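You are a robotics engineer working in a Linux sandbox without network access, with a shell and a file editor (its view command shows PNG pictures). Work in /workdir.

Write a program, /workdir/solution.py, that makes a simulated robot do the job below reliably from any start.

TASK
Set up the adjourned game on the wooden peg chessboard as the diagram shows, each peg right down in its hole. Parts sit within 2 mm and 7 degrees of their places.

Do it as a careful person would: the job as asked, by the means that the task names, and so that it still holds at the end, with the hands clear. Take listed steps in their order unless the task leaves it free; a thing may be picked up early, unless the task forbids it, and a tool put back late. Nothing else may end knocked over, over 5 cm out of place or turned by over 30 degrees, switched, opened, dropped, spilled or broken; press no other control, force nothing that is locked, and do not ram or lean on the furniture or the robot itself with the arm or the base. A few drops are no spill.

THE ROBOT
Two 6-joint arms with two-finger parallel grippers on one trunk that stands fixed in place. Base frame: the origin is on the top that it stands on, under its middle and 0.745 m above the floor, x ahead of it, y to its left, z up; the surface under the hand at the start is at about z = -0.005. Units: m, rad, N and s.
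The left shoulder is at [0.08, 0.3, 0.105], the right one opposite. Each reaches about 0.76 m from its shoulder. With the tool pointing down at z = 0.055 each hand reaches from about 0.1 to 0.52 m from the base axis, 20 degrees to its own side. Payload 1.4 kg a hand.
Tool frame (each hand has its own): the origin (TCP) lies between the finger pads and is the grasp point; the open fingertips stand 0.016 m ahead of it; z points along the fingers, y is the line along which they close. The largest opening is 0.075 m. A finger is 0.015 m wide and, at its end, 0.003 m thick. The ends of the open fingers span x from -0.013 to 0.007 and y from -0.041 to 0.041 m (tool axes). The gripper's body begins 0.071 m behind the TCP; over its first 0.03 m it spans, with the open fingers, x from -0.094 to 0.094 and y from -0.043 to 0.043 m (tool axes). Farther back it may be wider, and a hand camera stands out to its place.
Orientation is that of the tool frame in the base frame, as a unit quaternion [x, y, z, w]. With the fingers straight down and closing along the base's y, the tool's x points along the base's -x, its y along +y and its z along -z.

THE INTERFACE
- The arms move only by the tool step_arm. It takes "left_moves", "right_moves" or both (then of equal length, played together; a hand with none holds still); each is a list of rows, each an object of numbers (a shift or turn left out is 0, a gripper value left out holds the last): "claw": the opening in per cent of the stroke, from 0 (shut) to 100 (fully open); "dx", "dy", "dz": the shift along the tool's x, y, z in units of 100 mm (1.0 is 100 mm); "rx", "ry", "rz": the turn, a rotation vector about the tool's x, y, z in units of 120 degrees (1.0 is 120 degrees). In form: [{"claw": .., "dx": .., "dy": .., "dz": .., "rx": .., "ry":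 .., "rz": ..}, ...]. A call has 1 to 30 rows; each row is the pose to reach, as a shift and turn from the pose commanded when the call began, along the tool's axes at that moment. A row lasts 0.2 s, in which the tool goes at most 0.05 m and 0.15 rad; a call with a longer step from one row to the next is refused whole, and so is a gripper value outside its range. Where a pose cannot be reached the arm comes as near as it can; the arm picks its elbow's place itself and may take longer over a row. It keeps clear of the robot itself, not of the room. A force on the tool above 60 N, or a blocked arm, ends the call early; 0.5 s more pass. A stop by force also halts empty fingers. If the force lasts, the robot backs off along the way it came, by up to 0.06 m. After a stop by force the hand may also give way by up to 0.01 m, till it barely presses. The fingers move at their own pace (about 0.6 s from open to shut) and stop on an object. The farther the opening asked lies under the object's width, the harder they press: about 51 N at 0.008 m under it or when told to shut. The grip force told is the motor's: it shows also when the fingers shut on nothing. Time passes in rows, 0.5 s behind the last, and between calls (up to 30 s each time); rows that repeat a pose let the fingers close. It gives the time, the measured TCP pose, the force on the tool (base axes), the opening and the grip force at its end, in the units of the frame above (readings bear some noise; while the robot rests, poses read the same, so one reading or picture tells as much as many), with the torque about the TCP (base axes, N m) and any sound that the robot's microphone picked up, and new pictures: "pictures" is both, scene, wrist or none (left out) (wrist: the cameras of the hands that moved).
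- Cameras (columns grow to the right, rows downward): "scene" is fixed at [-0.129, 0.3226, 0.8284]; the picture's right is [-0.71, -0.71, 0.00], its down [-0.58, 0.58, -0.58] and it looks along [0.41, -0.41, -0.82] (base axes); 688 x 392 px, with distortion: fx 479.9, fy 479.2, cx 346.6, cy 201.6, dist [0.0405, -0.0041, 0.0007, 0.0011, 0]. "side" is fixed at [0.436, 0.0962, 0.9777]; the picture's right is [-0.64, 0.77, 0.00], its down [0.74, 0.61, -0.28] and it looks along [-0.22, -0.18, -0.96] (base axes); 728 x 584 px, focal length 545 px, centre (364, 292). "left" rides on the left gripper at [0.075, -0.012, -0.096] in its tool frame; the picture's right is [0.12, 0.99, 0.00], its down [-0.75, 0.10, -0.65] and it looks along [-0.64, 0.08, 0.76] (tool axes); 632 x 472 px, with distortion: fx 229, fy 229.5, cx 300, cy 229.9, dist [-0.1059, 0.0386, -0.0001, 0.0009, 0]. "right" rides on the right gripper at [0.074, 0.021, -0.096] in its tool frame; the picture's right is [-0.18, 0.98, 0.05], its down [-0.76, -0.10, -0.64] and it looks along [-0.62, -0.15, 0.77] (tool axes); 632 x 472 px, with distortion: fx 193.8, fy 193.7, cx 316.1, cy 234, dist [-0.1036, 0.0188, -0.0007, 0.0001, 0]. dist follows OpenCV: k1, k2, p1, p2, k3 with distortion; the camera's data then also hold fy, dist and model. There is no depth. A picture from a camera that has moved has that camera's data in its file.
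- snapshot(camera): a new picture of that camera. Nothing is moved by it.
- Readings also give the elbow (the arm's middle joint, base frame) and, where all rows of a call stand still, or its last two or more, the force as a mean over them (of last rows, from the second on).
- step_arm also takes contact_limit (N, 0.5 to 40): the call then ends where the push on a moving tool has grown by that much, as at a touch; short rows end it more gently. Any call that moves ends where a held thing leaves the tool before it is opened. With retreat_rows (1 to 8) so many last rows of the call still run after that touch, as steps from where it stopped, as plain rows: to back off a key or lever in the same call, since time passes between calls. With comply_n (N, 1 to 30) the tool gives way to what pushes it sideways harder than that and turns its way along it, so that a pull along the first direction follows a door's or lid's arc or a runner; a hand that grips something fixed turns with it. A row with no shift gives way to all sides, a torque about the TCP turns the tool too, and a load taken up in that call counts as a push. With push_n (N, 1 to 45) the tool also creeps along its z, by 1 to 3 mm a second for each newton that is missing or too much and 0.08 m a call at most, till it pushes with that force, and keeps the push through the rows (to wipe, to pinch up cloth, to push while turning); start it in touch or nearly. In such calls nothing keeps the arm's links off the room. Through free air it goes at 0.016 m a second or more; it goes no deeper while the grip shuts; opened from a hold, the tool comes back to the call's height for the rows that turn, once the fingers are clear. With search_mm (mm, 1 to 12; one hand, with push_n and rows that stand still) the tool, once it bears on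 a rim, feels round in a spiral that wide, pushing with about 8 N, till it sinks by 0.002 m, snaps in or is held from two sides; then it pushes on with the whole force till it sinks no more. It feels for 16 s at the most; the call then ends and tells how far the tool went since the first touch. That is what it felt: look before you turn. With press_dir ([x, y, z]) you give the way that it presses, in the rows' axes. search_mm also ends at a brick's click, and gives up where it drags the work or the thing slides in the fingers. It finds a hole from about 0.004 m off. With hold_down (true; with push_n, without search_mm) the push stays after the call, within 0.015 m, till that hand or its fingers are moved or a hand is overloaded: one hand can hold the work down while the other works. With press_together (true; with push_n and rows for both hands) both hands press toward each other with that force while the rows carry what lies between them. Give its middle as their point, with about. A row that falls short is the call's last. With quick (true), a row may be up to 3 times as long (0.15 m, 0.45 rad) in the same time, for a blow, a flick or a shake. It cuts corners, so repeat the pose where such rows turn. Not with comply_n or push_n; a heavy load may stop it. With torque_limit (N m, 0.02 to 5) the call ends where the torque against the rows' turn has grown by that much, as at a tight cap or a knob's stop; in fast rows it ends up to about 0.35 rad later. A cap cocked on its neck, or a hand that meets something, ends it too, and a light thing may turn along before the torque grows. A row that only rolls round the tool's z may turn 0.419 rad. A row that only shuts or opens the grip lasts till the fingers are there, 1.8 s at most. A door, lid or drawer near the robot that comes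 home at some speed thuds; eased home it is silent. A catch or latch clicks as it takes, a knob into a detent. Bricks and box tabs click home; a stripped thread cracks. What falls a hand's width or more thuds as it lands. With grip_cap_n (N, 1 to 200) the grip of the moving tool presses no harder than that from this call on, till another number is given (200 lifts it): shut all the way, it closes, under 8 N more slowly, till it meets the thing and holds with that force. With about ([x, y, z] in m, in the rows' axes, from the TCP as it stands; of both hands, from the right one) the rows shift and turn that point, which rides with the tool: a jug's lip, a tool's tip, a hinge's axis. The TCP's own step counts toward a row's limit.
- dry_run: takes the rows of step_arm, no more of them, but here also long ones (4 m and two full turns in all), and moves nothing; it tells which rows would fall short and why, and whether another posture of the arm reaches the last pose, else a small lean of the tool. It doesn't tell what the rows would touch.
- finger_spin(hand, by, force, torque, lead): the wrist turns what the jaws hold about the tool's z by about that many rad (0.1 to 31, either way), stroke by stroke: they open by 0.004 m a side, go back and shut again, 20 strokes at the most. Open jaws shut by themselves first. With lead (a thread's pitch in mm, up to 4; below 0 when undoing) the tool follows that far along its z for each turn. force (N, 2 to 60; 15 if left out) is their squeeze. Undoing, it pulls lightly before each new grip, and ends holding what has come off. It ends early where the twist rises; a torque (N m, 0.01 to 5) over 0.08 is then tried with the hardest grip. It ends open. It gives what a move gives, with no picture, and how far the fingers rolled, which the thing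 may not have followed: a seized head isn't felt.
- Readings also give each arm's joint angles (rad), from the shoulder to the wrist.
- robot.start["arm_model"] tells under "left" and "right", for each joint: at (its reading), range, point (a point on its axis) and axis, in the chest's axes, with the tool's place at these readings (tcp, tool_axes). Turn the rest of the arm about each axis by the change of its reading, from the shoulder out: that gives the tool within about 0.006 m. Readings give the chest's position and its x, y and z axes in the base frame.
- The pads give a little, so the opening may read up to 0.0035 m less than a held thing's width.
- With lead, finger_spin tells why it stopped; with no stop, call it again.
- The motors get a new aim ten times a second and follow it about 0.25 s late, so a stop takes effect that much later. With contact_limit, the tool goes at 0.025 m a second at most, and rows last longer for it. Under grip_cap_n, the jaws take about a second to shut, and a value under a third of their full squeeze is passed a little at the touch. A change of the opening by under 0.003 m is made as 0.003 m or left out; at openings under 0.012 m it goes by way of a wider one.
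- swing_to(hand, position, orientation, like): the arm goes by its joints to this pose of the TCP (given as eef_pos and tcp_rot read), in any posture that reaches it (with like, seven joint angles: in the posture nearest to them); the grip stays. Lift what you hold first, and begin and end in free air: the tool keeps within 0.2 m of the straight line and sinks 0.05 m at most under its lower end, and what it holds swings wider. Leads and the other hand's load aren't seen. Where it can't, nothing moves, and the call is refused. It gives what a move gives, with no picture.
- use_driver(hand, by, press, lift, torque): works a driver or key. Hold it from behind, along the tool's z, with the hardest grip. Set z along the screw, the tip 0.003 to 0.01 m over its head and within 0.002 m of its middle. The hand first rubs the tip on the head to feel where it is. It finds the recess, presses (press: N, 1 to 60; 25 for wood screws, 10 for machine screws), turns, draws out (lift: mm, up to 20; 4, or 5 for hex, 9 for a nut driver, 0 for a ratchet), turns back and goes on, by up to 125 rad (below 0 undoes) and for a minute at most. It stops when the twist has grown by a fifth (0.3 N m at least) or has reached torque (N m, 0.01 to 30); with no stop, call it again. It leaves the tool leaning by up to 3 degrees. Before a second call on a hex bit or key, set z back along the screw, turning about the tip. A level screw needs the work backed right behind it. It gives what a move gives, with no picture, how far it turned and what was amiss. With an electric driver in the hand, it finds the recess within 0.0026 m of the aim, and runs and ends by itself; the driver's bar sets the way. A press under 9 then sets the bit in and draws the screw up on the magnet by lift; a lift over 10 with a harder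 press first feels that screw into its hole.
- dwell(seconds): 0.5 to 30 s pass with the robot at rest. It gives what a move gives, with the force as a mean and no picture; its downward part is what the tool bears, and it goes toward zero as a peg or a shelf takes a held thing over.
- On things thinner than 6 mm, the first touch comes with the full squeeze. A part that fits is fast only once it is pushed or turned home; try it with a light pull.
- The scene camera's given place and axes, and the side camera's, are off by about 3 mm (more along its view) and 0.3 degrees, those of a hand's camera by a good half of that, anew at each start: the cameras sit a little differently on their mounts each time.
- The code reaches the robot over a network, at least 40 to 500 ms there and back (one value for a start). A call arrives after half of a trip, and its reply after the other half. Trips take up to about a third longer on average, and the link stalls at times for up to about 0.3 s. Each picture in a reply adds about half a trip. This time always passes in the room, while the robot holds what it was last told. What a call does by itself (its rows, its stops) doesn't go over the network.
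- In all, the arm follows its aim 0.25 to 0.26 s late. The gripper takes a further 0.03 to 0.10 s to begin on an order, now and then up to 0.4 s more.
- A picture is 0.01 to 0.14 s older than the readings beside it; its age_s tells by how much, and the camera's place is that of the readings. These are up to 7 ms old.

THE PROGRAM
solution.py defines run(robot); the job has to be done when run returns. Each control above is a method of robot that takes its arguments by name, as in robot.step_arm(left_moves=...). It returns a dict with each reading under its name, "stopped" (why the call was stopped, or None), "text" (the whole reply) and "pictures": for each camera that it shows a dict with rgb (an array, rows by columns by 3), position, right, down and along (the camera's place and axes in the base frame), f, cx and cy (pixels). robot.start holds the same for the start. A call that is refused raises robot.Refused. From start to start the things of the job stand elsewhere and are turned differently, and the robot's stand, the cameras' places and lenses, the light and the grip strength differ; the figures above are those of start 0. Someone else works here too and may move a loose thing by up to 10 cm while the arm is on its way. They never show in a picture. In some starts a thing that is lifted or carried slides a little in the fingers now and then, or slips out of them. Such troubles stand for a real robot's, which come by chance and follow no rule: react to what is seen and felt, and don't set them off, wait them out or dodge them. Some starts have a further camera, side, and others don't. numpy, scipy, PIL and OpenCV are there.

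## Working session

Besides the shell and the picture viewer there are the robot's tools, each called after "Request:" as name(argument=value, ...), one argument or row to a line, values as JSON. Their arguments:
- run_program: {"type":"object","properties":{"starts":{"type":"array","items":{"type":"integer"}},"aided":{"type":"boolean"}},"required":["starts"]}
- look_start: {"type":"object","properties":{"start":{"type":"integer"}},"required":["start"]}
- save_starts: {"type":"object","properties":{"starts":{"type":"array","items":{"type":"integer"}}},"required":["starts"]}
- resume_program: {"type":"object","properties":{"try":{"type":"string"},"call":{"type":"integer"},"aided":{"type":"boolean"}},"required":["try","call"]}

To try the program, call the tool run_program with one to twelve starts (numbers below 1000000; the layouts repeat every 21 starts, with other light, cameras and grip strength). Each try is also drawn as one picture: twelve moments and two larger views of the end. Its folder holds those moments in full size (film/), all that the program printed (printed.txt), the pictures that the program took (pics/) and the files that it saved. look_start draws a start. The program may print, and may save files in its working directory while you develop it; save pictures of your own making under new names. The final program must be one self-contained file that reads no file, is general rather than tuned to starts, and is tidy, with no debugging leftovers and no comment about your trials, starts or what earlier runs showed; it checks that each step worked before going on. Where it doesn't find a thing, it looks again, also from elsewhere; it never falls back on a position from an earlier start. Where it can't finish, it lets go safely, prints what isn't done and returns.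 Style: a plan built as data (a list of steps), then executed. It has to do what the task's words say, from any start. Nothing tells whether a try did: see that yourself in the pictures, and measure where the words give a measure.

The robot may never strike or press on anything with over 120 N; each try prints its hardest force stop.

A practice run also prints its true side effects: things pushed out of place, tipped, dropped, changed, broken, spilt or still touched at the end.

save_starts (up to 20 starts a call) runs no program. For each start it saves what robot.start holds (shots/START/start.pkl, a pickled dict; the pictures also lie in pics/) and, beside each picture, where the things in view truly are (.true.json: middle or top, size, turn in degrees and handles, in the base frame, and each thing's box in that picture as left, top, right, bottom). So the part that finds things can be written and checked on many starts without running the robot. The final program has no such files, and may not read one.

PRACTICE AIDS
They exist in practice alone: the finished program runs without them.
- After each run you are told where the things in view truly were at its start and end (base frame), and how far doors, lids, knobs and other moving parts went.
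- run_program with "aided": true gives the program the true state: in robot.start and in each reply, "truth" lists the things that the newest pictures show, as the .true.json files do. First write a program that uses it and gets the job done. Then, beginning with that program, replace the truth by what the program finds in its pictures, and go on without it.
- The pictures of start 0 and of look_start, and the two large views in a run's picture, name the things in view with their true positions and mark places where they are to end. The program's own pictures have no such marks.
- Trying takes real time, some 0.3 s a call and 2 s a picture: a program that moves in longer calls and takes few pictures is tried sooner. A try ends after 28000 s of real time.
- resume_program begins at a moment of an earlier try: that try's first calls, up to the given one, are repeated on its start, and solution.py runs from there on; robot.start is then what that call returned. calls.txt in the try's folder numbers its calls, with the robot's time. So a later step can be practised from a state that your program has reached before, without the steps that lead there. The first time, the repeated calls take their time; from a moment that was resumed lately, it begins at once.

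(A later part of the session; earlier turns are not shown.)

View /workdir/runs/002_start1/pics/000_side.png

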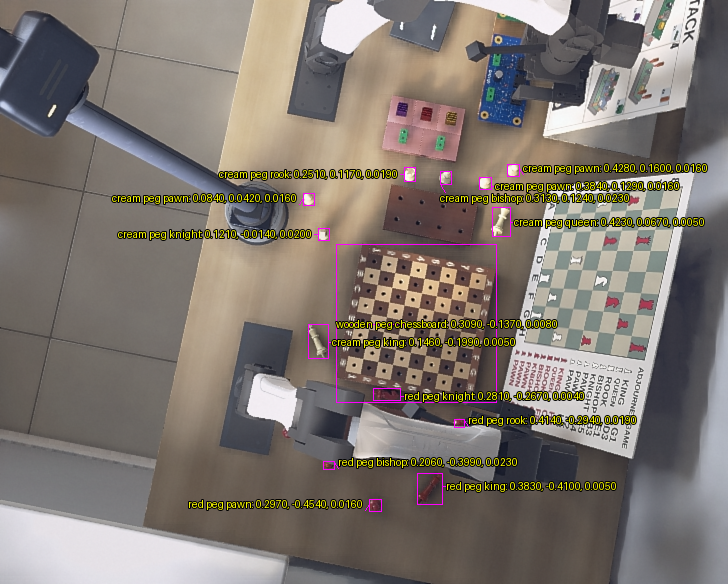

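View /workdir/runs/002_start1/pics/000_scene.png

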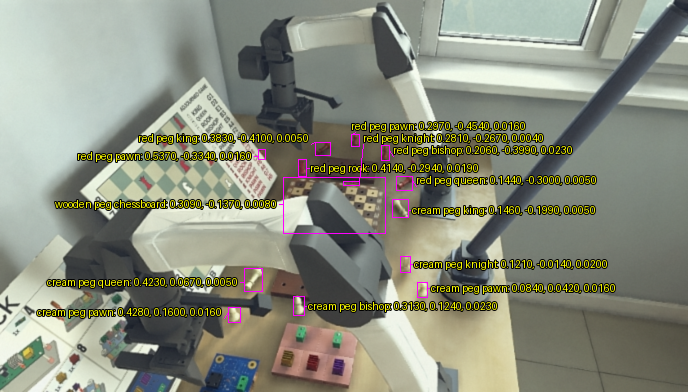

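```bash
cd /workdir; mkdir -p dev v; cat > dev/common.py <<'E'
import pickle, json, glob, numpy as np, cv2
def load(s): return pickle.load(open(f'/workdir/shots/{s}/start.pkl','rb'))
def truth(s):
    out=[]
    for f in sorted(glob.glob(f'/workdir/shots/{s}/pics/*.true.json')):
        for t in json.load(open(f))['things']:
            if not any(o['name']==t['name'] and o.get('centre')==t.get('centre') for o in out): out.append(t)
    return out
def sheet(ims,cols,path,scale=1):
    h=max(i.shape[0] for i in ims); w=max(i.shape[1] for i in ims)
    rows=(len(ims)+cols-1)//cols
    S=np.zeros((rows*h,cols*w,3),np.uint8)
    for k,i in enumerate(ims):
        if i.ndim==2: i=np.dstack([i]*3)
        S[k//cols*h:k//cols*h+i.shape[0],k%cols*w:k%cols*w+i.shape[1]]=i
    if scale!=1: S=cv2.resize(S,None,fx=scale,fy=scale,interpolation=cv2.INTER_AREA if scale<1 else cv2.INTER_CUBIC)
    cv2.imwrite(path,S[...,::-1])
E
cat > dev/a.py <<'E'
from common import *
for s in range(20):
    d=load(s); T=truth(s)
    print('==',s,len(T),[ (c,np.round(p['position'],2).tolist(),p['f'],p['rgb'].shape[:2]) for c,p in d['pictures'].items()])
    for t in T:
        if 'peg' not in t['name'] or 'board' in t['name']: print('   ',{k:v for k,v in t.items() if k!='box'})
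    print('   ',' | '.join(f"{t['name'][0]}{t['name'].split()[-1][:2]} {t['centre'][0]:.2f},{t['centre'][1]:.2f} t{t['tilt']} {t['foot_top_z'][0]*1000:.0f}" for t in T if 'peg' in t['name'] and 'board' not in t['name']))
    print('   ',sorted({(t['name'].split()[-1],tuple(t['size'])) for t in T if 'board' not in t['name']}))
sheet([load(s)['pictures']['side']['rgb'] for s in range(2,8)],3,'/workdir/v/a.png',0.9)
sheet([load(s)['pictures']['scene']['rgb'] for s in range(2,14)],3,'/workdir/v/b.png',0.9)
E
cd dev; python3 a.py
```

```text
== 0 16 [('scene', [-0.13, 0.32, 0.83], 479.9, (392, 688)), ('right', [0.33, -0.28, 0.22], 193.8, (472, 632)), ('left', [0.32, 0.28, 0.21], 229.0, (472, 632)), ('side', [0.44, 0.1, 0.98], 545.3, (584, 728))]
    {'name': 'wooden peg chessboard', 'centre': [0.334, -0.044, 0.006], 'size': [0.236, 0.236, 0.022], 'yaw': -90.0, 'tilt': 0, 'foot_top_z': [-0.005, 0.017]}
    cki 0.13,0.22 t94 -13 | cqu 0.18,-0.12 t93 -10 | cro 0.45,0.20 t0 -5 | cbi 0.23,0.15 t0 0 | ckn 0.36,0.27 t0 -5 | cpa 0.08,0.03 t0 -5 | cpa 0.44,0.15 t0 -5 | cpa 0.27,0.19 t0 -5 | rki 0.32,-0.34 t94 -11 | rqu 0.14,0.07 t93 -10 | rro 0.17,-0.31 t0 -5 | rbi 0.27,-0.32 t0 -5 | rkn 0.44,-0.21 t0 -5 | rpa 0.37,-0.31 t0 -5 | rpa 0.24,-0.30 t99 -12
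    [('bishop', (0.02, 0.02, 0.052)), ('king', (0.02, 0.02, 0.064)), ('knight', (0.02, 0.02, 0.048)), ('pawn', (0.02, 0.02, 0.039)), ('queen', (0.02, 0.02, 0.057)), ('rook', (0.02, 0.02, 0.045))]
== 1 16 [('scene', [0.14, 0.6, 0.72], 441.6, (392, 688)), ('right', [0.32, -0.28, 0.22], 245.7, (472, 632)), ('left', [0.31, 0.28, 0.21], 290.0, (472, 632)), ('side', [0.23, -0.22, 1.4], 802.3, (584, 728))]
    {'name': 'wooden peg chessboard', 'centre': [0.309, -0.137, 0.008], 'size': [0.236, 0.236, 0.022], 'yaw': -90.0, 'tilt': 0, 'foot_top_z': [-0.003, 0.019]}
    cki 0.15,-0.20 t94 -10 | cqu 0.42,0.07 t93 -9 | cro 0.25,0.12 t0 -3 | cbi 0.31,0.12 t0 -3 | ckn 0.12,-0.01 t0 -3 | cpa 0.08,0.04 t0 -3 | cpa 0.43,0.16 t0 -3 | cpa 0.38,0.13 t0 -3 | rki 0.38,-0.41 t94 -10 | rqu 0.14,-0.30 t93 -9 | rro 0.41,-0.29 t0 -3 | rbi 0.21,-0.40 t0 -3 | rkn 0.28,-0.27 t97 -11 | rpa 0.54,-0.33 t0 -3 | rpa 0.30,-0.45 t0 -3
    [('bishop', (0.02, 0.02, 0.052)), ('king', (0.02, 0.02, 0.064)), ('knight', (0.02, 0.02, 0.048)), ('pawn', (0.02, 0.02, 0.039)), ('queen', (0.02, 0.02, 0.057)), ('rook', (0.02, 0.02, 0.045))]
== 2 16 [('scene', [-0.04, 0.83, 0.97], 529.7, (392, 688)), ('right', [0.32, -0.28, 0.22], 203.1, (472, 632)), ('left', [0.32, 0.28, 0.21], 179.3, (472, 632)), ('side', [0.13, 0.13, 1.03], 681.9, (584, 728))]
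    {'name': 'wooden peg chessboard', 'centre': [0.348, -0.081, 0.01], 'size': [0.236, 0.236, 0.022], 'yaw': -98.0, 'tilt': 0, 'foot_top_z': [-0.001, 0.021]}
    cki 0.35,0.19 t94 -8 | cqu 0.40,0.19 t93 -7 | cro 0.48,0.10 t0 -1 | cbi 0.45,0.14 t0 -1 | ckn 0.19,0.15 t0 -1 | cpa 0.45,0.21 t0 -1 | cpa 0.21,0.08 t0 -1 | cpa 0.18,0.03 t0 -1 | rki 0.34,-0.33 t94 -8 | rqu 0.11,-0.04 t93 -7 | rro 0.33,-0.21 t45 -9 | rbi 0.26,-0.41 t0 -1 | rkn 0.49,-0.24 t0 -1 | rpa 0.46,-0.36 t0 -1 | rpa 0.14,-0.20 t0 -1
    [('bishop', (0.02, 0.02, 0.052)), ('king', (0.02, 0.02, 0.064)), ('knight', (0.02, 0.02, 0.048)), ('pawn', (0.02, 0.02, 0.039)), ('queen', (0.02, 0.02, 0.057)), ('rook', (0.02, 0.02, 0.045))]
== 3 16 [('scene', [-0.28, -0.42, 0.81], 527.9, (392, 688)), ('right', [0.32, -0.28, 0.22], 204.5, (472, 632)), ('left', [0.32, 0.28, 0.22], 197.3, (472, 632)), ('side', [-0.12, 0.14, 0.99], 653.4, (584, 728))]
    {'name': 'wooden peg chessboard', 'centre': [0.3, -0.04, 0.006], 'size': [0.236, 0.236, 0.022], 'yaw': -96.0, 'tilt': 0, 'foot_top_z': [-0.005, 0.017]}
    cki 0.26,0.23 t94 -11 | cqu 0.21,0.12 t93 -10 | cro 0.43,0.12 t0 -5 | cbi 0.38,0.22 t0 -5 | ckn 0.16,-0.03 t0 -5 | cpa 0.19,0.20 t0 -5 | cpa 0.15,0.08 t0 -5 | cpa 0.17,0.15 t0 -5 | rki 0.10,0.00 t94 -11 | rqu 0.24,-0.18 t93 -12 | rro 0.14,-0.13 t0 -5 | rbi 0.41,-0.30 t0 -5 | rkn 0.07,-0.14 t0 -5 | rpa 0.14,-0.30 t0 -5 | rpa 0.23,-0.35 t0 -5
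    [('bishop', (0.02, 0.02, 0.052)), ('king', (0.02, 0.02, 0.064)), ('knight', (0.02, 0.02, 0.048)), ('pawn', (0.02, 0.02, 0.039)), ('queen', (0.02, 0.02, 0.057)), ('rook', (0.02, 0.02, 0.045))]
== 4 16 [('scene', [-0.45, 0.92, 1.31], 519.2, (392, 688)), ('right', [0.32, -0.28, 0.22], 209.4, (472, 632)), ('left', [0.32, 0.28, 0.21], 211.1, (472, 632)), ('side', [0.02, 0.13, 1.02], 549.8, (584, 728))]
    {'name': 'wooden peg chessboard', 'centre': [0.325, -0.088, 0.011], 'size': [0.236, 0.236, 0.022], 'yaw': -93.0, 'tilt': 0, 'foot_top_z': [0.0, 0.022]}
    cki 0.41,0.13 t94 -7 | cqu 0.14,0.03 t93 -6 | cro 0.19,0.17 t0 0 | cbi 0.32,0.19 t0 0 | ckn 0.47,0.18 t0 0 | cpa 0.12,-0.03 t0 0 | cpa 0.53,0.19 t0 0 | cpa 0.17,-0.06 t0 0 | rki 0.14,-0.15 t94 -7 | rqu 0.20,-0.36 t93 -6 | rro 0.26,-0.39 t0 0 | rbi 0.47,-0.25 t0 0 | rkn 0.34,-0.40 t0 0 | rpa 0.42,-0.24 t0 0 | rpa 0.14,-0.22 t0 0
    [('bishop', (0.02, 0.02, 0.052)), ('king', (0.02, 0.02, 0.064)), ('knight', (0.02, 0.02, 0.048)), ('pawn', (0.02, 0.02, 0.039)), ('queen', (0.02, 0.02, 0.057)), ('rook', (0.02, 0.02, 0.045))]
== 5 16 [('scene', [0.53, 0.79, 1.12], 529.7, (392, 688)), ('right', [0.32, -0.28, 0.22], 175.6, (472, 632)), ('left', [0.31, 0.28, 0.21], 181.8, (472, 632)), ('side', [0.01, -0.07, 1.07], 583.4, (584, 728))]
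    {'name': 'wooden peg chessboard', 'centre': [0.345, 0.01, 0.005], 'size': [0.236, 0.236, 0.022], 'yaw': -90.0, 'tilt': 0, 'foot_top_z': [-0.006, 0.016]}
    cki 0.30,0.27 t94 -12 | cqu 0.50,0.29 t93 -11 | cro 0.37,0.29 t0 -6 | cbi 0.15,0.21 t0 -6 | ckn 0.45,0.21 t0 -6 | cpa 0.28,0.19 t0 -1 | cpa 0.14,0.05 t0 -6 | cpa 0.17,0.16 t0 -6 | rki 0.51,-0.25 t94 -12 | rqu 0.14,-0.02 t93 -11 | rro 0.47,-0.15 t0 -6 | rbi 0.12,-0.08 t0 -6 | rkn 0.35,-0.27 t0 -6 | rpa 0.23,-0.28 t0 -6 | rpa 0.43,-0.14 t0 -6
    [('bishop', (0.02, 0.02, 0.052)), ('king', (0.02, 0.02, 0.064)), ('knight', (0.02, 0.02, 0.048)), ('pawn', (0.02, 0.02, 0.039)), ('queen', (0.02, 0.02, 0.057)), ('rook', (0.02, 0.02, 0.045))]
== 6 16 [('scene', [-0.72, 0.82, 1.23], 535.0, (392, 688)), ('right', [0.11, -0.61, 0.21], 160.7, (472, 632)), ('left', [0.31, 0.29, 0.21], 209.6, (472, 632)), ('side', [-0.16, -0.24, 1.48], 802.3, (584, 728))]
    {'name': 'wooden peg chessboard', 'centre': [0.382, -0.333, 0.006], 'size': [0.236, 0.236, 0.022], 'yaw': -87.0, 'tilt': 0, 'foot_top_z': [-0.005, 0.017]}
    cki 0.16,-0.11 t94 -11 | cqu 0.16,-0.30 t93 -10 | cro 0.18,-0.21 t0 -5 | cbi 0.47,-0.15 t0 -5 | ckn 0.34,-0.08 t0 -5 | cpa 0.39,-0.08 t0 -5 | cpa 0.23,-0.14 t0 -5 | cpa 0.45,-0.04 t0 -5 | rki 0.38,-0.61 t94 -11 | rqu 0.12,-0.50 t93 -10 | rro 0.15,-0.57 t0 -5 | rbi 0.50,-0.49 t0 -5 | rkn 0.53,-0.61 t0 -5 | rpa 0.44,-0.69 t0 -5 | rpa 0.21,-0.63 t0 -5
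    [('bishop', (0.02, 0.02, 0.052)), ('king', (0.02, 0.02, 0.064)), ('knight', (0.02, 0.02, 0.048)), ('pawn', (0.02, 0.02, 0.039)), ('queen', (0.02, 0.02, 0.057)), ('rook', (0.02, 0.02, 0.045))]
== 7 16 [('scene', [-0.14, 0.34, 0.84], 428.4, (392, 688)), ('right', [0.32, -0.28, 0.22], 191.3, (472, 632)), ('left', [0.32, 0.28, 0.22], 190.7, (472, 632)), ('side', [0.3, -0.05, 1.03], 525.7, (584, 728))]
    {'name': 'wooden peg chessboard', 'centre': [0.341, -0.028, 0.01], 'size': [0.236, 0.236, 0.022], 'yaw': -86.0, 'tilt': 0, 'foot_top_z': [-0.001, 0.021]}
    cki 0.13,0.05 t94 -7 | cqu 0.15,0.11 t93 -6 | cro 0.19,0.23 t0 -1 | cbi 0.25,0.24 t0 -1 | ckn 0.18,-0.02 t0 -1 | cpa 0.45,0.18 t0 -1 | cpa 0.39,0.26 t0 -1 | cpa 0.36,0.15 t0 4 | rki 0.17,-0.11 t94 -7 | rqu 0.29,-0.35 t93 -6 | rro 0.11,-0.13 t0 -1 | rbi 0.23,-0.23 t97 -10 | rkn 0.39,-0.36 t0 -1 | rpa 0.34,-0.33 t0 -1 | rpa 0.39,-0.30 t0 -1
    [('bishop', (0.02, 0.02, 0.052)), ('king', (0.02, 0.02, 0.064)), ('knight', (0.02, 0.02, 0.048)), ('pawn', (0.02, 0.02, 0.039)), ('queen', (0.02, 0.02, 0.057)), ('rook', (0.02, 0.02, 0.045))]
== 8 16 [('scene', [-0.1, 0.39, 0.83], 551.2, (392, 688)), ('right', [0.33, -0.28, 0.22], 222.2, (472, 632)), ('left', [0.32, 0.28, 0.22], 206.3, (472, 632)), ('side', [-0.07, 0.04, 1.33], 802.3, (584, 728))]
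    {'name': 'wooden peg chessboard', 'centre': [0.273, -0.022, 0.008], 'size': [0.236, 0.236, 0.022], 'yaw': 8.0, 'tilt': 0, 'foot_top_z': [-0.003, 0.019]}
    cki 0.45,-0.01 t94 -9 | cqu 0.45,0.18 t93 -8 | cro 0.19,0.12 t0 -3 | cbi 0.27,0.24 t97 -11 | ckn 0.16,0.12 t0 -3 | cpa 0.46,0.07 t0 -3 | cpa 0.46,0.13 t0 -3 | cpa 0.45,0.23 t0 -3 | rki 0.20,-0.21 t94 -9 | rqu 0.17,-0.29 t93 -8 | rro 0.46,-0.13 t0 -3 | rbi 0.23,-0.30 t0 -3 | rkn 0.47,-0.26 t0 -3 | rpa 0.50,-0.19 t0 -3 | rpa 0.47,-0.08 t0 -3
    [('bishop', (0.02, 0.02, 0.052)), ('king', (0.02, 0.02, 0.064)), ('knight', (0.02, 0.02, 0.048)), ('pawn', (0.02, 0.02, 0.039)), ('queen', (0.02, 0.02, 0.057)), ('rook', (0.02, 0.02, 0.045))]
== 9 16 [('scene', [-0.16, 0.9, 1.42], 540.3, (392, 688)), ('right', [0.32, -0.29, 0.22], 181.4, (472, 632)), ('left', [0.32, 0.28, 0.21], 220.3, (472, 632)), ('side', [0.01, 0.08, 0.99], 670.0, (584, 728))]
    {'name': 'wooden peg chessboard', 'centre': [0.324, -0.013, 0.005], 'size': [0.236, 0.236, 0.022], 'yaw': -96.0, 'tilt': 0, 'foot_top_z': [-0.006, 0.016]}
    cki 0.09,0.01 t94 -13 | cqu 0.14,0.29 t93 -12 | cro 0.42,0.14 t0 -6 | cbi 0.30,0.26 t70 -12 | ckn 0.53,0.18 t0 -6 | cpa 0.41,0.21 t0 -6 | cpa 0.12,0.15 t0 -6 | cpa 0.36,0.26 t0 -6 | rki 0.26,-0.26 t94 -13 | rqu 0.41,-0.23 t93 -12 | rro 0.37,-0.34 t0 -6 | rbi 0.27,-0.34 t0 -6 | rkn 0.41,-0.18 t0 -6 | rpa 0.12,-0.14 t0 -6 | rpa 0.19,-0.24 t0 -6
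    [('bishop', (0.02, 0.02, 0.052)), ('king', (0.02, 0.02, 0.064)), ('knight', (0.02, 0.02, 0.048)), ('pawn', (0.02, 0.02, 0.039)), ('queen', (0.02, 0.02, 0.057)), ('rook', (0.02, 0.02, 0.045))]
== 10 16 [('scene', [-0.4, 0.83, 0.77], 524.4, (392, 688)), ('right', [0.32, -0.28, 0.22], 190.2, (472, 632)), ('left', [0.31, 0.28, 0.22], 210.2, (472, 632)), ('side', [0.08, 0.12, 1.04], 802.3, (584, 728))]
    {'name': 'wooden peg chessboard', 'centre': [0.354, -0.082, 0.003], 'size': [0.236, 0.236, 0.022], 'yaw': -91.0, 'tilt': 0, 'foot_top_z': [-0.008, 0.014]}
    cki 0.43,0.08 t94 -14 | cqu 0.42,0.26 t93 -13 | cro 0.43,0.14 t94 -12 | cbi 0.12,0.05 t0 -8 | ckn 0.15,0.04 t0 -8 | cpa 0.39,0.20 t0 -8 | cpa 0.28,0.20 t0 -8 | cpa 0.08,0.10 t0 -8 | rki 0.18,-0.10 t94 -14 | rqu 0.31,-0.36 t93 -13 | rro 0.16,-0.23 t0 -8 | rbi 0.52,-0.33 t0 -8 | rkn 0.47,-0.38 t0 -8 | rpa 0.39,-0.40 t0 -8 | rpa 0.35,-0.24 t0 -3
    [('bishop', (0.02, 0.02, 0.052)), ('king', (0.02, 0.02, 0.064)), ('knight', (0.02, 0.02, 0.048)), ('pawn', (0.02, 0.02, 0.039)), ('queen', (0.02, 0.02, 0.057)), ('rook', (0.02, 0.02, 0.045))]
== 11 16 [('scene', [-0.16, -0.43, 0.73], 449.2, (392, 688)), ('right', [0.33, -0.28, 0.22], 223.1, (472, 632)), ('left', [0.32, 0.28, 0.22], 197.2, (472, 632)), ('side', [0.13, 0.16, 0.95], 647.3, (584, 728))]
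    {'name': 'wooden peg chessboard', 'centre': [0.342, -0.045, 0.005], 'size': [0.236, 0.236, 0.022], 'yaw': -90.0, 'tilt': 0, 'foot_top_z': [-0.006, 0.016]}
    cki 0.13,0.12 t94 -12 | cqu 0.37,0.22 t93 -11 | cro 0.42,0.21 t0 -6 | cbi 0.11,0.03 t0 -6 | ckn 0.48,0.13 t0 -6 | cpa 0.22,0.13 t0 -6 | cpa 0.13,-0.05 t0 -6 | cpa 0.16,-0.00 t0 -6 | rki 0.44,-0.21 t94 -12 | rqu 0.12,-0.19 t93 -11 | rro 0.15,-0.09 t0 -6 | rbi 0.33,-0.35 t0 -6 | rkn 0.28,-0.36 t0 -6 | rpa 0.18,-0.05 t0 -6 | rpa 0.41,-0.33 t0 -6
    [('bishop', (0.02, 0.02, 0.052)), ('king', (0.02, 0.02, 0.064)), ('knight', (0.02, 0.02, 0.048)), ('pawn', (0.02, 0.02, 0.039)), ('queen', (0.02, 0.02, 0.057)), ('rook', (0.02, 0.02, 0.045))]
== 12 16 [('scene', [-0.31, 0.48, 0.71], 540.3, (392, 688)), ('right', [0.32, -0.29, 0.22], 195.7, (472, 632)), ('left', [0.32, 0.28, 0.21], 181.5, (472, 632)), ('side', [-0.07, 0.02, 1.03], 573.9, (584, 728))]
    {'name': 'wooden peg chessboard', 'centre': [0.344, 0.005, 0.008], 'size': [0.236, 0.236, 0.022], 'yaw': -91.0, 'tilt': 0, 'foot_top_z': [-0.003, 0.019]}
    cki 0.13,0.23 t94 -10 | cqu 0.43,0.16 t93 -9 | cro 0.09,0.10 t0 -3 | cbi 0.48,0.25 t0 -3 | ckn 0.43,0.24 t0 -3 | cpa 0.20,0.22 t0 -3 | cpa 0.14,0.02 t0 -3 | cpa 0.18,-0.11 t0 -3 | rki 0.28,-0.27 t94 -12 | rqu 0.47,-0.21 t93 -9 | rro 0.39,-0.34 t0 -3 | rbi 0.14,-0.13 t0 -3 | rkn 0.43,-0.14 t0 -3 | rpa 0.16,-0.18 t0 -3 | rpa 0.36,-0.28 t0 -3
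    [('bishop', (0.02, 0.02, 0.052)), ('king', (0.02, 0.02, 0.064)), ('knight', (0.02, 0.02, 0.048)), ('pawn', (0.02, 0.02, 0.039)), ('queen', (0.02, 0.02, 0.057)), ('rook', (0.02, 0.02, 0.045))]
== 13 16 [('scene', [-0.26, 0.43, 0.76], 501.6, (392, 688)), ('right', [0.32, -0.27, 0.22], 205.6, (472, 632)), ('left', [0.32, 0.28, 0.21], 177.4, (472, 632)), ('side', [-0.21, 0.19, 1.32], 802.3, (584, 728))]
    {'name': 'wooden peg chessboard', 'centre': [0.338, -0.057, 0.004], 'size': [0.236, 0.236, 0.022], 'yaw': -91.0, 'tilt': 0, 'foot_top_z': [-0.007, 0.015]}
    cki 0.31,0.07 t57 -14 | cqu 0.17,-0.01 t93 -13 | cro 0.12,-0.06 t0 -7 | cbi 0.51,0.17 t0 -7 | ckn 0.47,0.19 t0 -7 | cpa 0.21,0.12 t0 -7 | cpa 0.20,0.20 t0 -7 | cpa 0.14,0.08 t0 -7 | rki 0.30,-0.36 t94 -14 | rqu 0.26,-0.30 t93 -13 | rro 0.49,-0.16 t0 -7 | rbi 0.43,-0.32 t0 -7 | rkn 0.09,-0.12 t0 -7 | rpa 0.46,-0.25 t0 -7 | rpa 0.49,-0.30 t0 -7
    [('bishop', (0.02, 0.02, 0.052)), ('king', (0.02, 0.02, 0.064)), ('knight', (0.02, 0.02, 0.048)), ('pawn', (0.02, 0.02, 0.039)), ('queen', (0.02, 0.02, 0.057)), ('rook', (0.02, 0.02, 0.045))]
== 14 16 [('scene', [-1.08, 1.0, 1.52], 535.0, (392, 688)), ('right', [0.31, -0.28, 0.23], 200.1, (472, 632)), ('left', [0.32, 0.28, 0.22], 157.9, (472, 632)), ('side', [-0.09, -0.52, 1.36], 680.1, (584, 728))]
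    {'name': 'wooden peg chessboard', 'centre': [0.333, -0.18, 0.003], 'size': [0.236, 0.236, 0.022], 'yaw': -82.0, 'tilt': 0, 'foot_top_z': [-0.008, 0.014]}
    cki 0.32,0.08 t94 -14 | cqu 0.08,-0.07 t93 -13 | cro 0.48,0.11 t0 -8 | cbi 0.43,0.01 t0 -8 | ckn 0.15,-0.14 t0 -8 | cpa 0.06,-0.13 t0 -8 | cpa 0.17,0.01 t0 -8 | cpa 0.15,0.06 t0 -8 | rki 0.17,-0.48 t94 -14 | rqu 0.16,-0.30 t93 -13 | rro 0.40,-0.32 t0 -8 | rbi 0.27,-0.53 t0 -8 | rkn 0.46,-0.42 t0 -8 | rpa 0.25,-0.47 t0 -8 | rpa 0.45,-0.32 t0 -8
    [('bishop', (0.02, 0.02, 0.052)), ('king', (0.02, 0.02, 0.064)), ('knight', (0.02, 0.02, 0.048)), ('pawn', (0.02, 0.02, 0.039)), ('queen', (0.02, 0.02, 0.057)), ('rook', (0.02, 0.02, 0.045))]
== 15 16 [('scene', [-0.66, 0.88, 1.19], 529.7, (392, 688)), ('right', [0.32, -0.28, 0.22], 186.5, (472, 632)), ('left', [0.32, 0.28, 0.21], 199.0, (472, 632)), ('side', [-0.05, 0.09, 1.0], 678.5, (584, 728))]
    {'name': 'wooden peg chessboard', 'centre': [0.33, -0.041, 0.008], 'size': [0.236, 0.236, 0.022], 'yaw': -85.0, 'tilt': 0, 'foot_top_z': [-0.003, 0.019]}
    cki 0.20,0.13 t94 -9 | cqu 0.40,0.12 t93 -8 | cro 0.44,0.23 t0 -3 | cbi 0.15,0.14 t0 -3 | ckn 0.32,0.21 t0 -3 | cpa 0.36,0.26 t0 -3 | cpa 0.45,0.14 t0 -3 | cpa 0.16,-0.02 t0 -3 | rki 0.46,-0.20 t94 -9 | rqu 0.23,-0.26 t93 -8 | rro 0.51,-0.26 t0 -3 | rbi 0.15,-0.12 t0 -3 | rkn 0.22,-0.30 t0 -3 | rpa 0.11,-0.08 t0 -3 | rpa 0.35,-0.34 t0 -3
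    [('bishop', (0.02, 0.02, 0.052)), ('king', (0.02, 0.02, 0.064)), ('knight', (0.02, 0.02, 0.048)), ('pawn', (0.02, 0.02, 0.039)), ('queen', (0.02, 0.02, 0.057)), ('rook', (0.02, 0.02, 0.045))]
== 16 16 [('scene', [-0.12, 0.37, 0.84], 521.6, (392, 688)), ('right', [0.32, -0.28, 0.23], 206.5, (472, 632)), ('left', [0.32, 0.28, 0.23], 166.9, (472, 632)), ('side', [0.36, 0.03, 1.02], 544.5, (584, 728))]
    {'name': 'wooden peg chessboard', 'centre': [0.309, -0.063, 0.009], 'size': [0.236, 0.236, 0.022], 'yaw': -94.0, 'tilt': 0, 'foot_top_z': [-0.002, 0.02]}
    cki 0.12,0.06 t94 -8 | cqu 0.24,0.18 t93 -7 | cro 0.30,0.20 t0 -2 | cbi 0.20,0.10 t0 -2 | ckn 0.43,0.18 t0 -2 | cpa 0.07,0.13 t0 -2 | cpa 0.11,-0.03 t0 -2 | cpa 0.05,0.08 t0 -2 | rki 0.14,-0.20 t94 -8 | rqu 0.15,-0.33 t93 -7 | rro 0.10,-0.15 t0 -2 | rbi 0.14,-0.16 t0 -2 | rkn 0.53,-0.23 t0 -2 | rpa 0.35,-0.37 t0 -2 | rpa 0.28,-0.37 t0 -2
    [('bishop', (0.02, 0.02, 0.052)), ('king', (0.02, 0.02, 0.064)), ('knight', (0.02, 0.02, 0.048)), ('pawn', (0.02, 0.02, 0.039)), ('queen', (0.02, 0.02, 0.057)), ('rook', (0.02, 0.02, 0.045))]
== 17 16 [('scene', [-0.26, 0.72, 1.08], 540.3, (392, 688)), ('right', [0.31, -0.28, 0.23], 200.4, (472, 632)), ('left', [0.32, 0.29, 0.22], 238.0, (472, 632)), ('side', [-0.02, 0.06, 1.06], 802.3, (584, 728))]
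    {'name': 'wooden peg chessboard', 'centre': [0.312, -0.02, 0.006], 'size': [0.236, 0.236, 0.022], 'yaw': -95.0, 'tilt': 0, 'foot_top_z': [-0.005, 0.017]}
    cki 0.14,-0.00 t94 -11 | cqu 0.22,0.26 t93 -10 | cro 0.50,0.24 t0 -5 | cbi 0.08,0.14 t0 -5 | ckn 0.28,0.24 t0 -5 | cpa 0.38,0.12 t99 -14 | cpa 0.09,0.10 t0 -5 | cpa 0.33,0.25 t0 -5 | rki 0.42,-0.34 t94 -11 | rqu 0.12,-0.18 t93 -10 | rro 0.41,-0.24 t0 -5 | rbi 0.09,0.02 t0 -5 | rkn 0.23,-0.34 t0 -5 | rpa 0.35,-0.15 t44 -14 | rpa 0.27,-0.30 t0 -5
    [('bishop', (0.02, 0.02, 0.052)), ('king', (0.02, 0.02, 0.064)), ('knight', (0.02, 0.02, 0.048)), ('pawn', (0.02, 0.02, 0.039)), ('queen', (0.02, 0.02, 0.057)), ('rook', (0.02, 0.02, 0.045))]
== 18 16 [('scene', [0.08, 0.46, 0.89], 488.6, (392, 688)), ('right', [0.32, -0.28, 0.23], 207.3, (472, 632)), ('left', [0.32, 0.28, 0.22], 194.1, (472, 632)), ('side', [0.21, -0.17, 1.41], 710.2, (584, 728))]
    {'name': 'wooden peg chessboard', 'centre': [0.336, -0.082, 0.003], 'size': [0.236, 0.236, 0.022], 'yaw': -87.0, 'tilt': 0, 'foot_top_z': [-0.008, 0.014]}
    cki 0.18,0.13 t94 -14 | cqu 0.47,0.22 t93 -13 | cro 0.10,0.05 t0 -8 | cbi 0.13,0.17 t0 -8 | ckn 0.50,0.11 t0 -8 | cpa 0.17,0.04 t0 -8 | cpa 0.36,0.17 t0 -8 | cpa 0.44,0.09 t0 -8 | rki 0.32,-0.23 t94 -14 | rqu 0.14,-0.35 t93 -13 | rro 0.20,-0.40 t0 -8 | rbi 0.30,-0.41 t0 -8 | rkn 0.35,-0.39 t0 -8 | rpa 0.43,-0.25 t0 -8 | rpa 0.44,-0.34 t0 -8
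    [('bishop', (0.02, 0.02, 0.052)), ('king', (0.02, 0.02, 0.064)), ('knight', (0.02, 0.02, 0.048)), ('pawn', (0.02, 0.02, 0.039)), ('queen', (0.02, 0.02, 0.057)), ('rook', (0.02, 0.02, 0.045))]
== 19 16 [('scene', [-0.35, 1.11, 1.15], 524.4, (392, 688)), ('right', [0.31, -0.27, 0.22], 166.6, (472, 632)), ('left', [0.32, 0.28, 0.22], 196.8, (472, 632)), ('side', [-0.02, 0.14, 0.98], 593.4, (584, 728))]
    {'name': 'wooden peg chessboard', 'centre': [0.318, -0.014, 0.005], 'size': [0.236, 0.236, 0.022], 'yaw': -94.0, 'tilt': 0, 'foot_top_z': [-0.006, 0.016]}
    cki 0.54,0.24 t94 -13 | cqu 0.05,0.17 t93 -12 | cro 0.26,0.24 t0 -6 | cbi 0.11,0.01 t0 -6 | ckn 0.44,0.13 t0 -6 | cpa 0.46,0.27 t0 -6 | cpa 0.14,0.07 t0 -6 | cpa 0.12,0.12 t0 -6 | rki 0.40,-0.18 t94 -13 | rqu 0.11,-0.15 t93 -12 | rro 0.34,-0.35 t0 -6 | rbi 0.21,-0.28 t0 -6 | rkn 0.42,-0.25 t0 -6 | rpa 0.14,-0.04 t0 -6 | rpa 0.14,-0.21 t0 -6
    [('bishop', (0.02, 0.02, 0.052)), ('king', (0.02, 0.02, 0.064)), ('knight', (0.02, 0.02, 0.048)), ('pawn', (0.02, 0.02, 0.039)), ('queen', (0.02, 0.02, 0.057)), ('rook', (0.02, 0.02, 0.045))]
```

View /workdir/v/a.png

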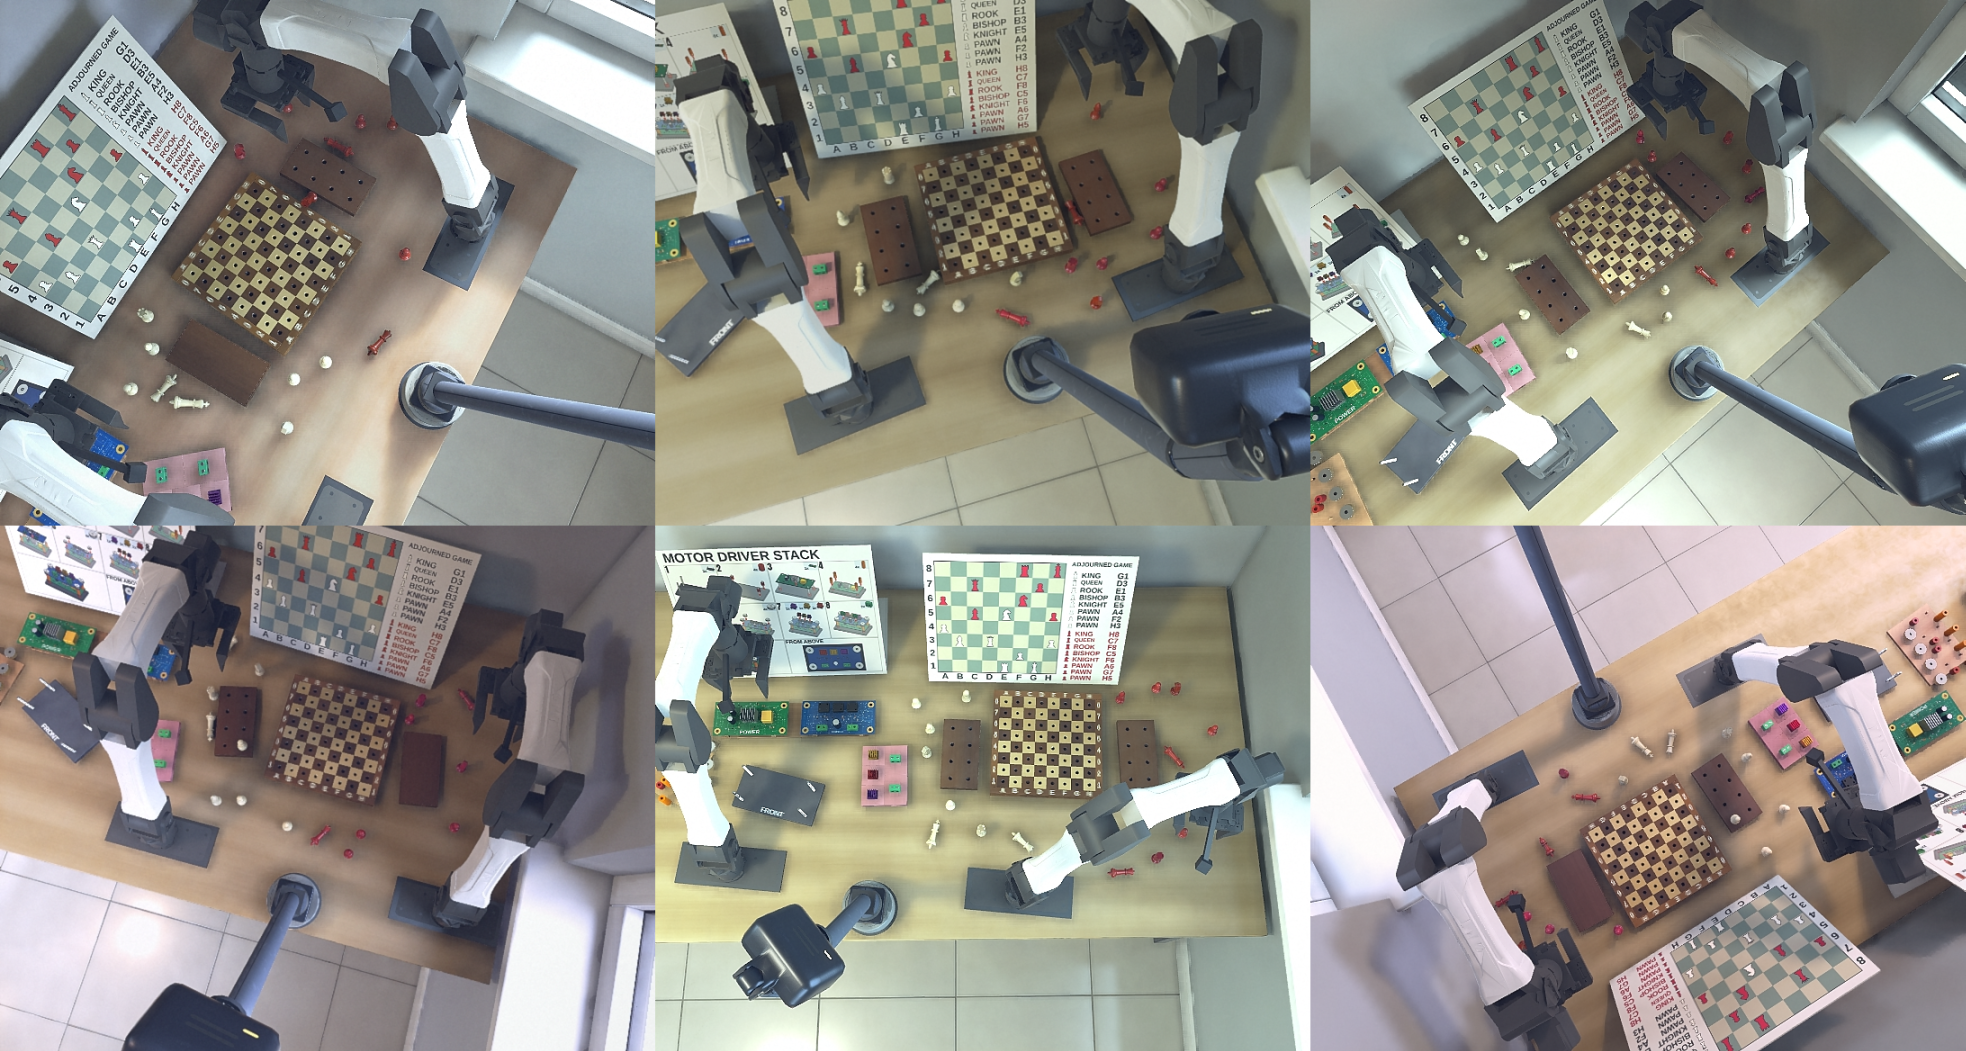

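View /workdir/v/b.png

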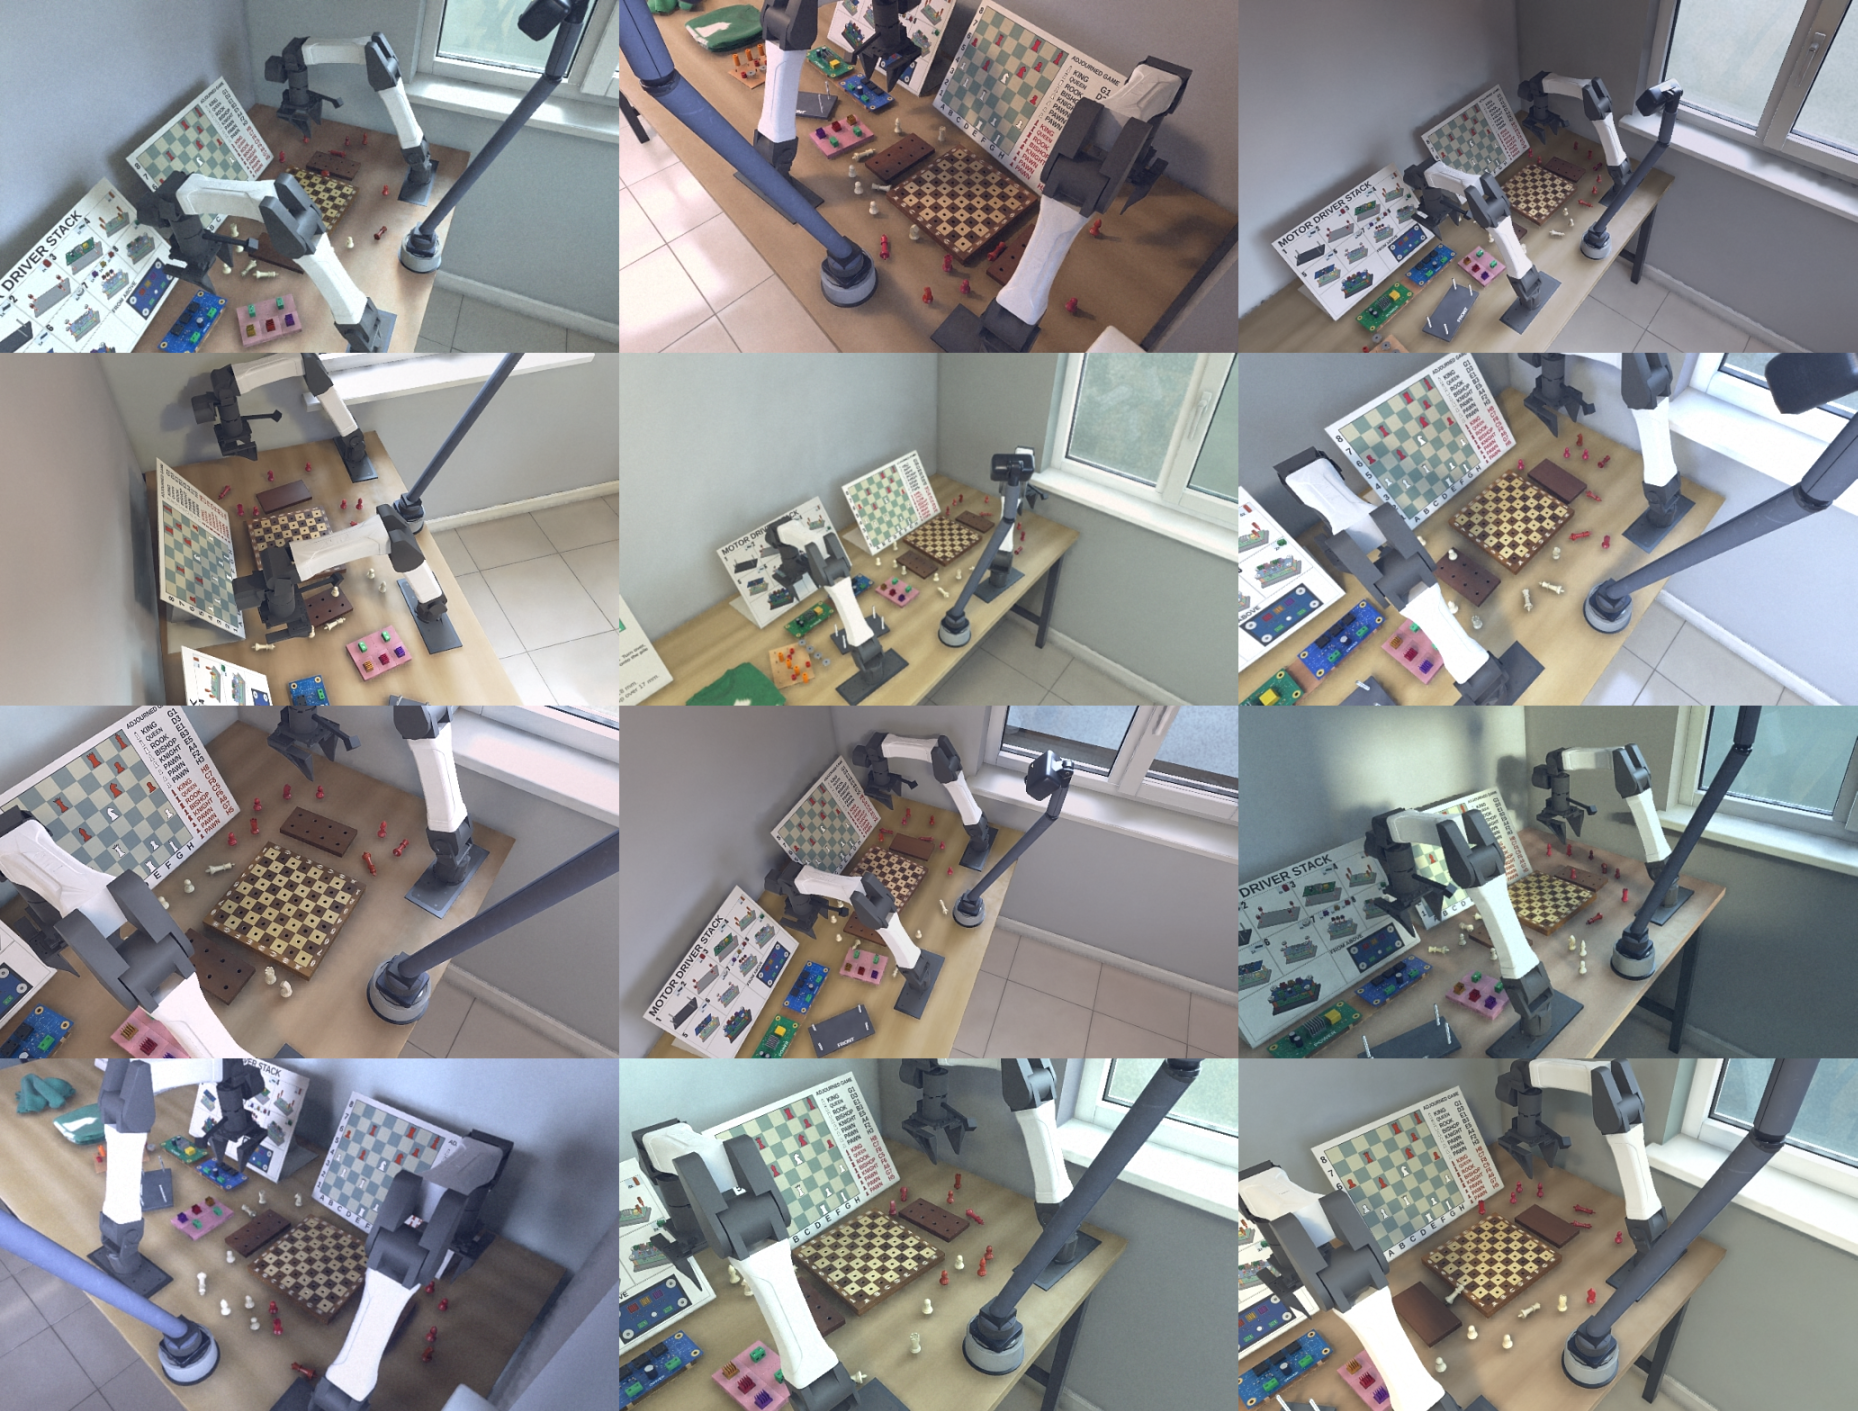

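Request:
save_starts(
  starts=[20,21,22,29,42,50,1000,1001,5003,77777,500000,999999],
)

```text
shots/20: start.pkl, pics/000_scene.true.json, pics/000_right.true.json, pics/000_left.true.json, pics/000_side.true.json
shots/21: start.pkl, pics/000_scene.true.json, pics/000_right.true.json, pics/000_left.true.json, pics/000_side.true.json
shots/22: start.pkl, pics/000_scene.true.json, pics/000_right.true.json, pics/000_left.true.json, pics/000_side.true.json
shots/29: start.pkl, pics/000_scene.true.json, pics/000_right.true.json, pics/000_left.true.json, pics/000_side.true.json
shots/42: start.pkl, pics/000_scene.true.json, pics/000_right.true.json, pics/000_left.true.json, pics/000_side.true.json
shots/50: start.pkl, pics/000_scene.true.json, pics/000_right.true.json, pics/000_left.true.json, pics/000_side.true.json
shots/1000: start.pkl, pics/000_scene.true.json, pics/000_right.true.json, pics/000_left.true.json, pics/000_side.true.json
shots/1001: start.pkl, pics/000_scene.true.json, pics/000_right.true.json, pics/000_left.true.json, pics/000_side.true.json
shots/5003: start.pkl, pics/000_scene.true.json, pics/000_right.true.json, pics/000_left.true.json, pics/000_side.true.json
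shots/77777: start.pkl, pics/000_scene.true.json, pics/000_right.true.json, pics/000_left.true.json, pics/000_side.true.json
shots/500000: start.pkl, pics/000_scene.true.json, pics/000_right.true.json, pics/000_left.true.json, pics/000_side.true.json
shots/999999: start.pkl, pics/000_scene.true.json, pics/000_right.true.json, pics/000_left.true.json, pics/000_side.true.json
```

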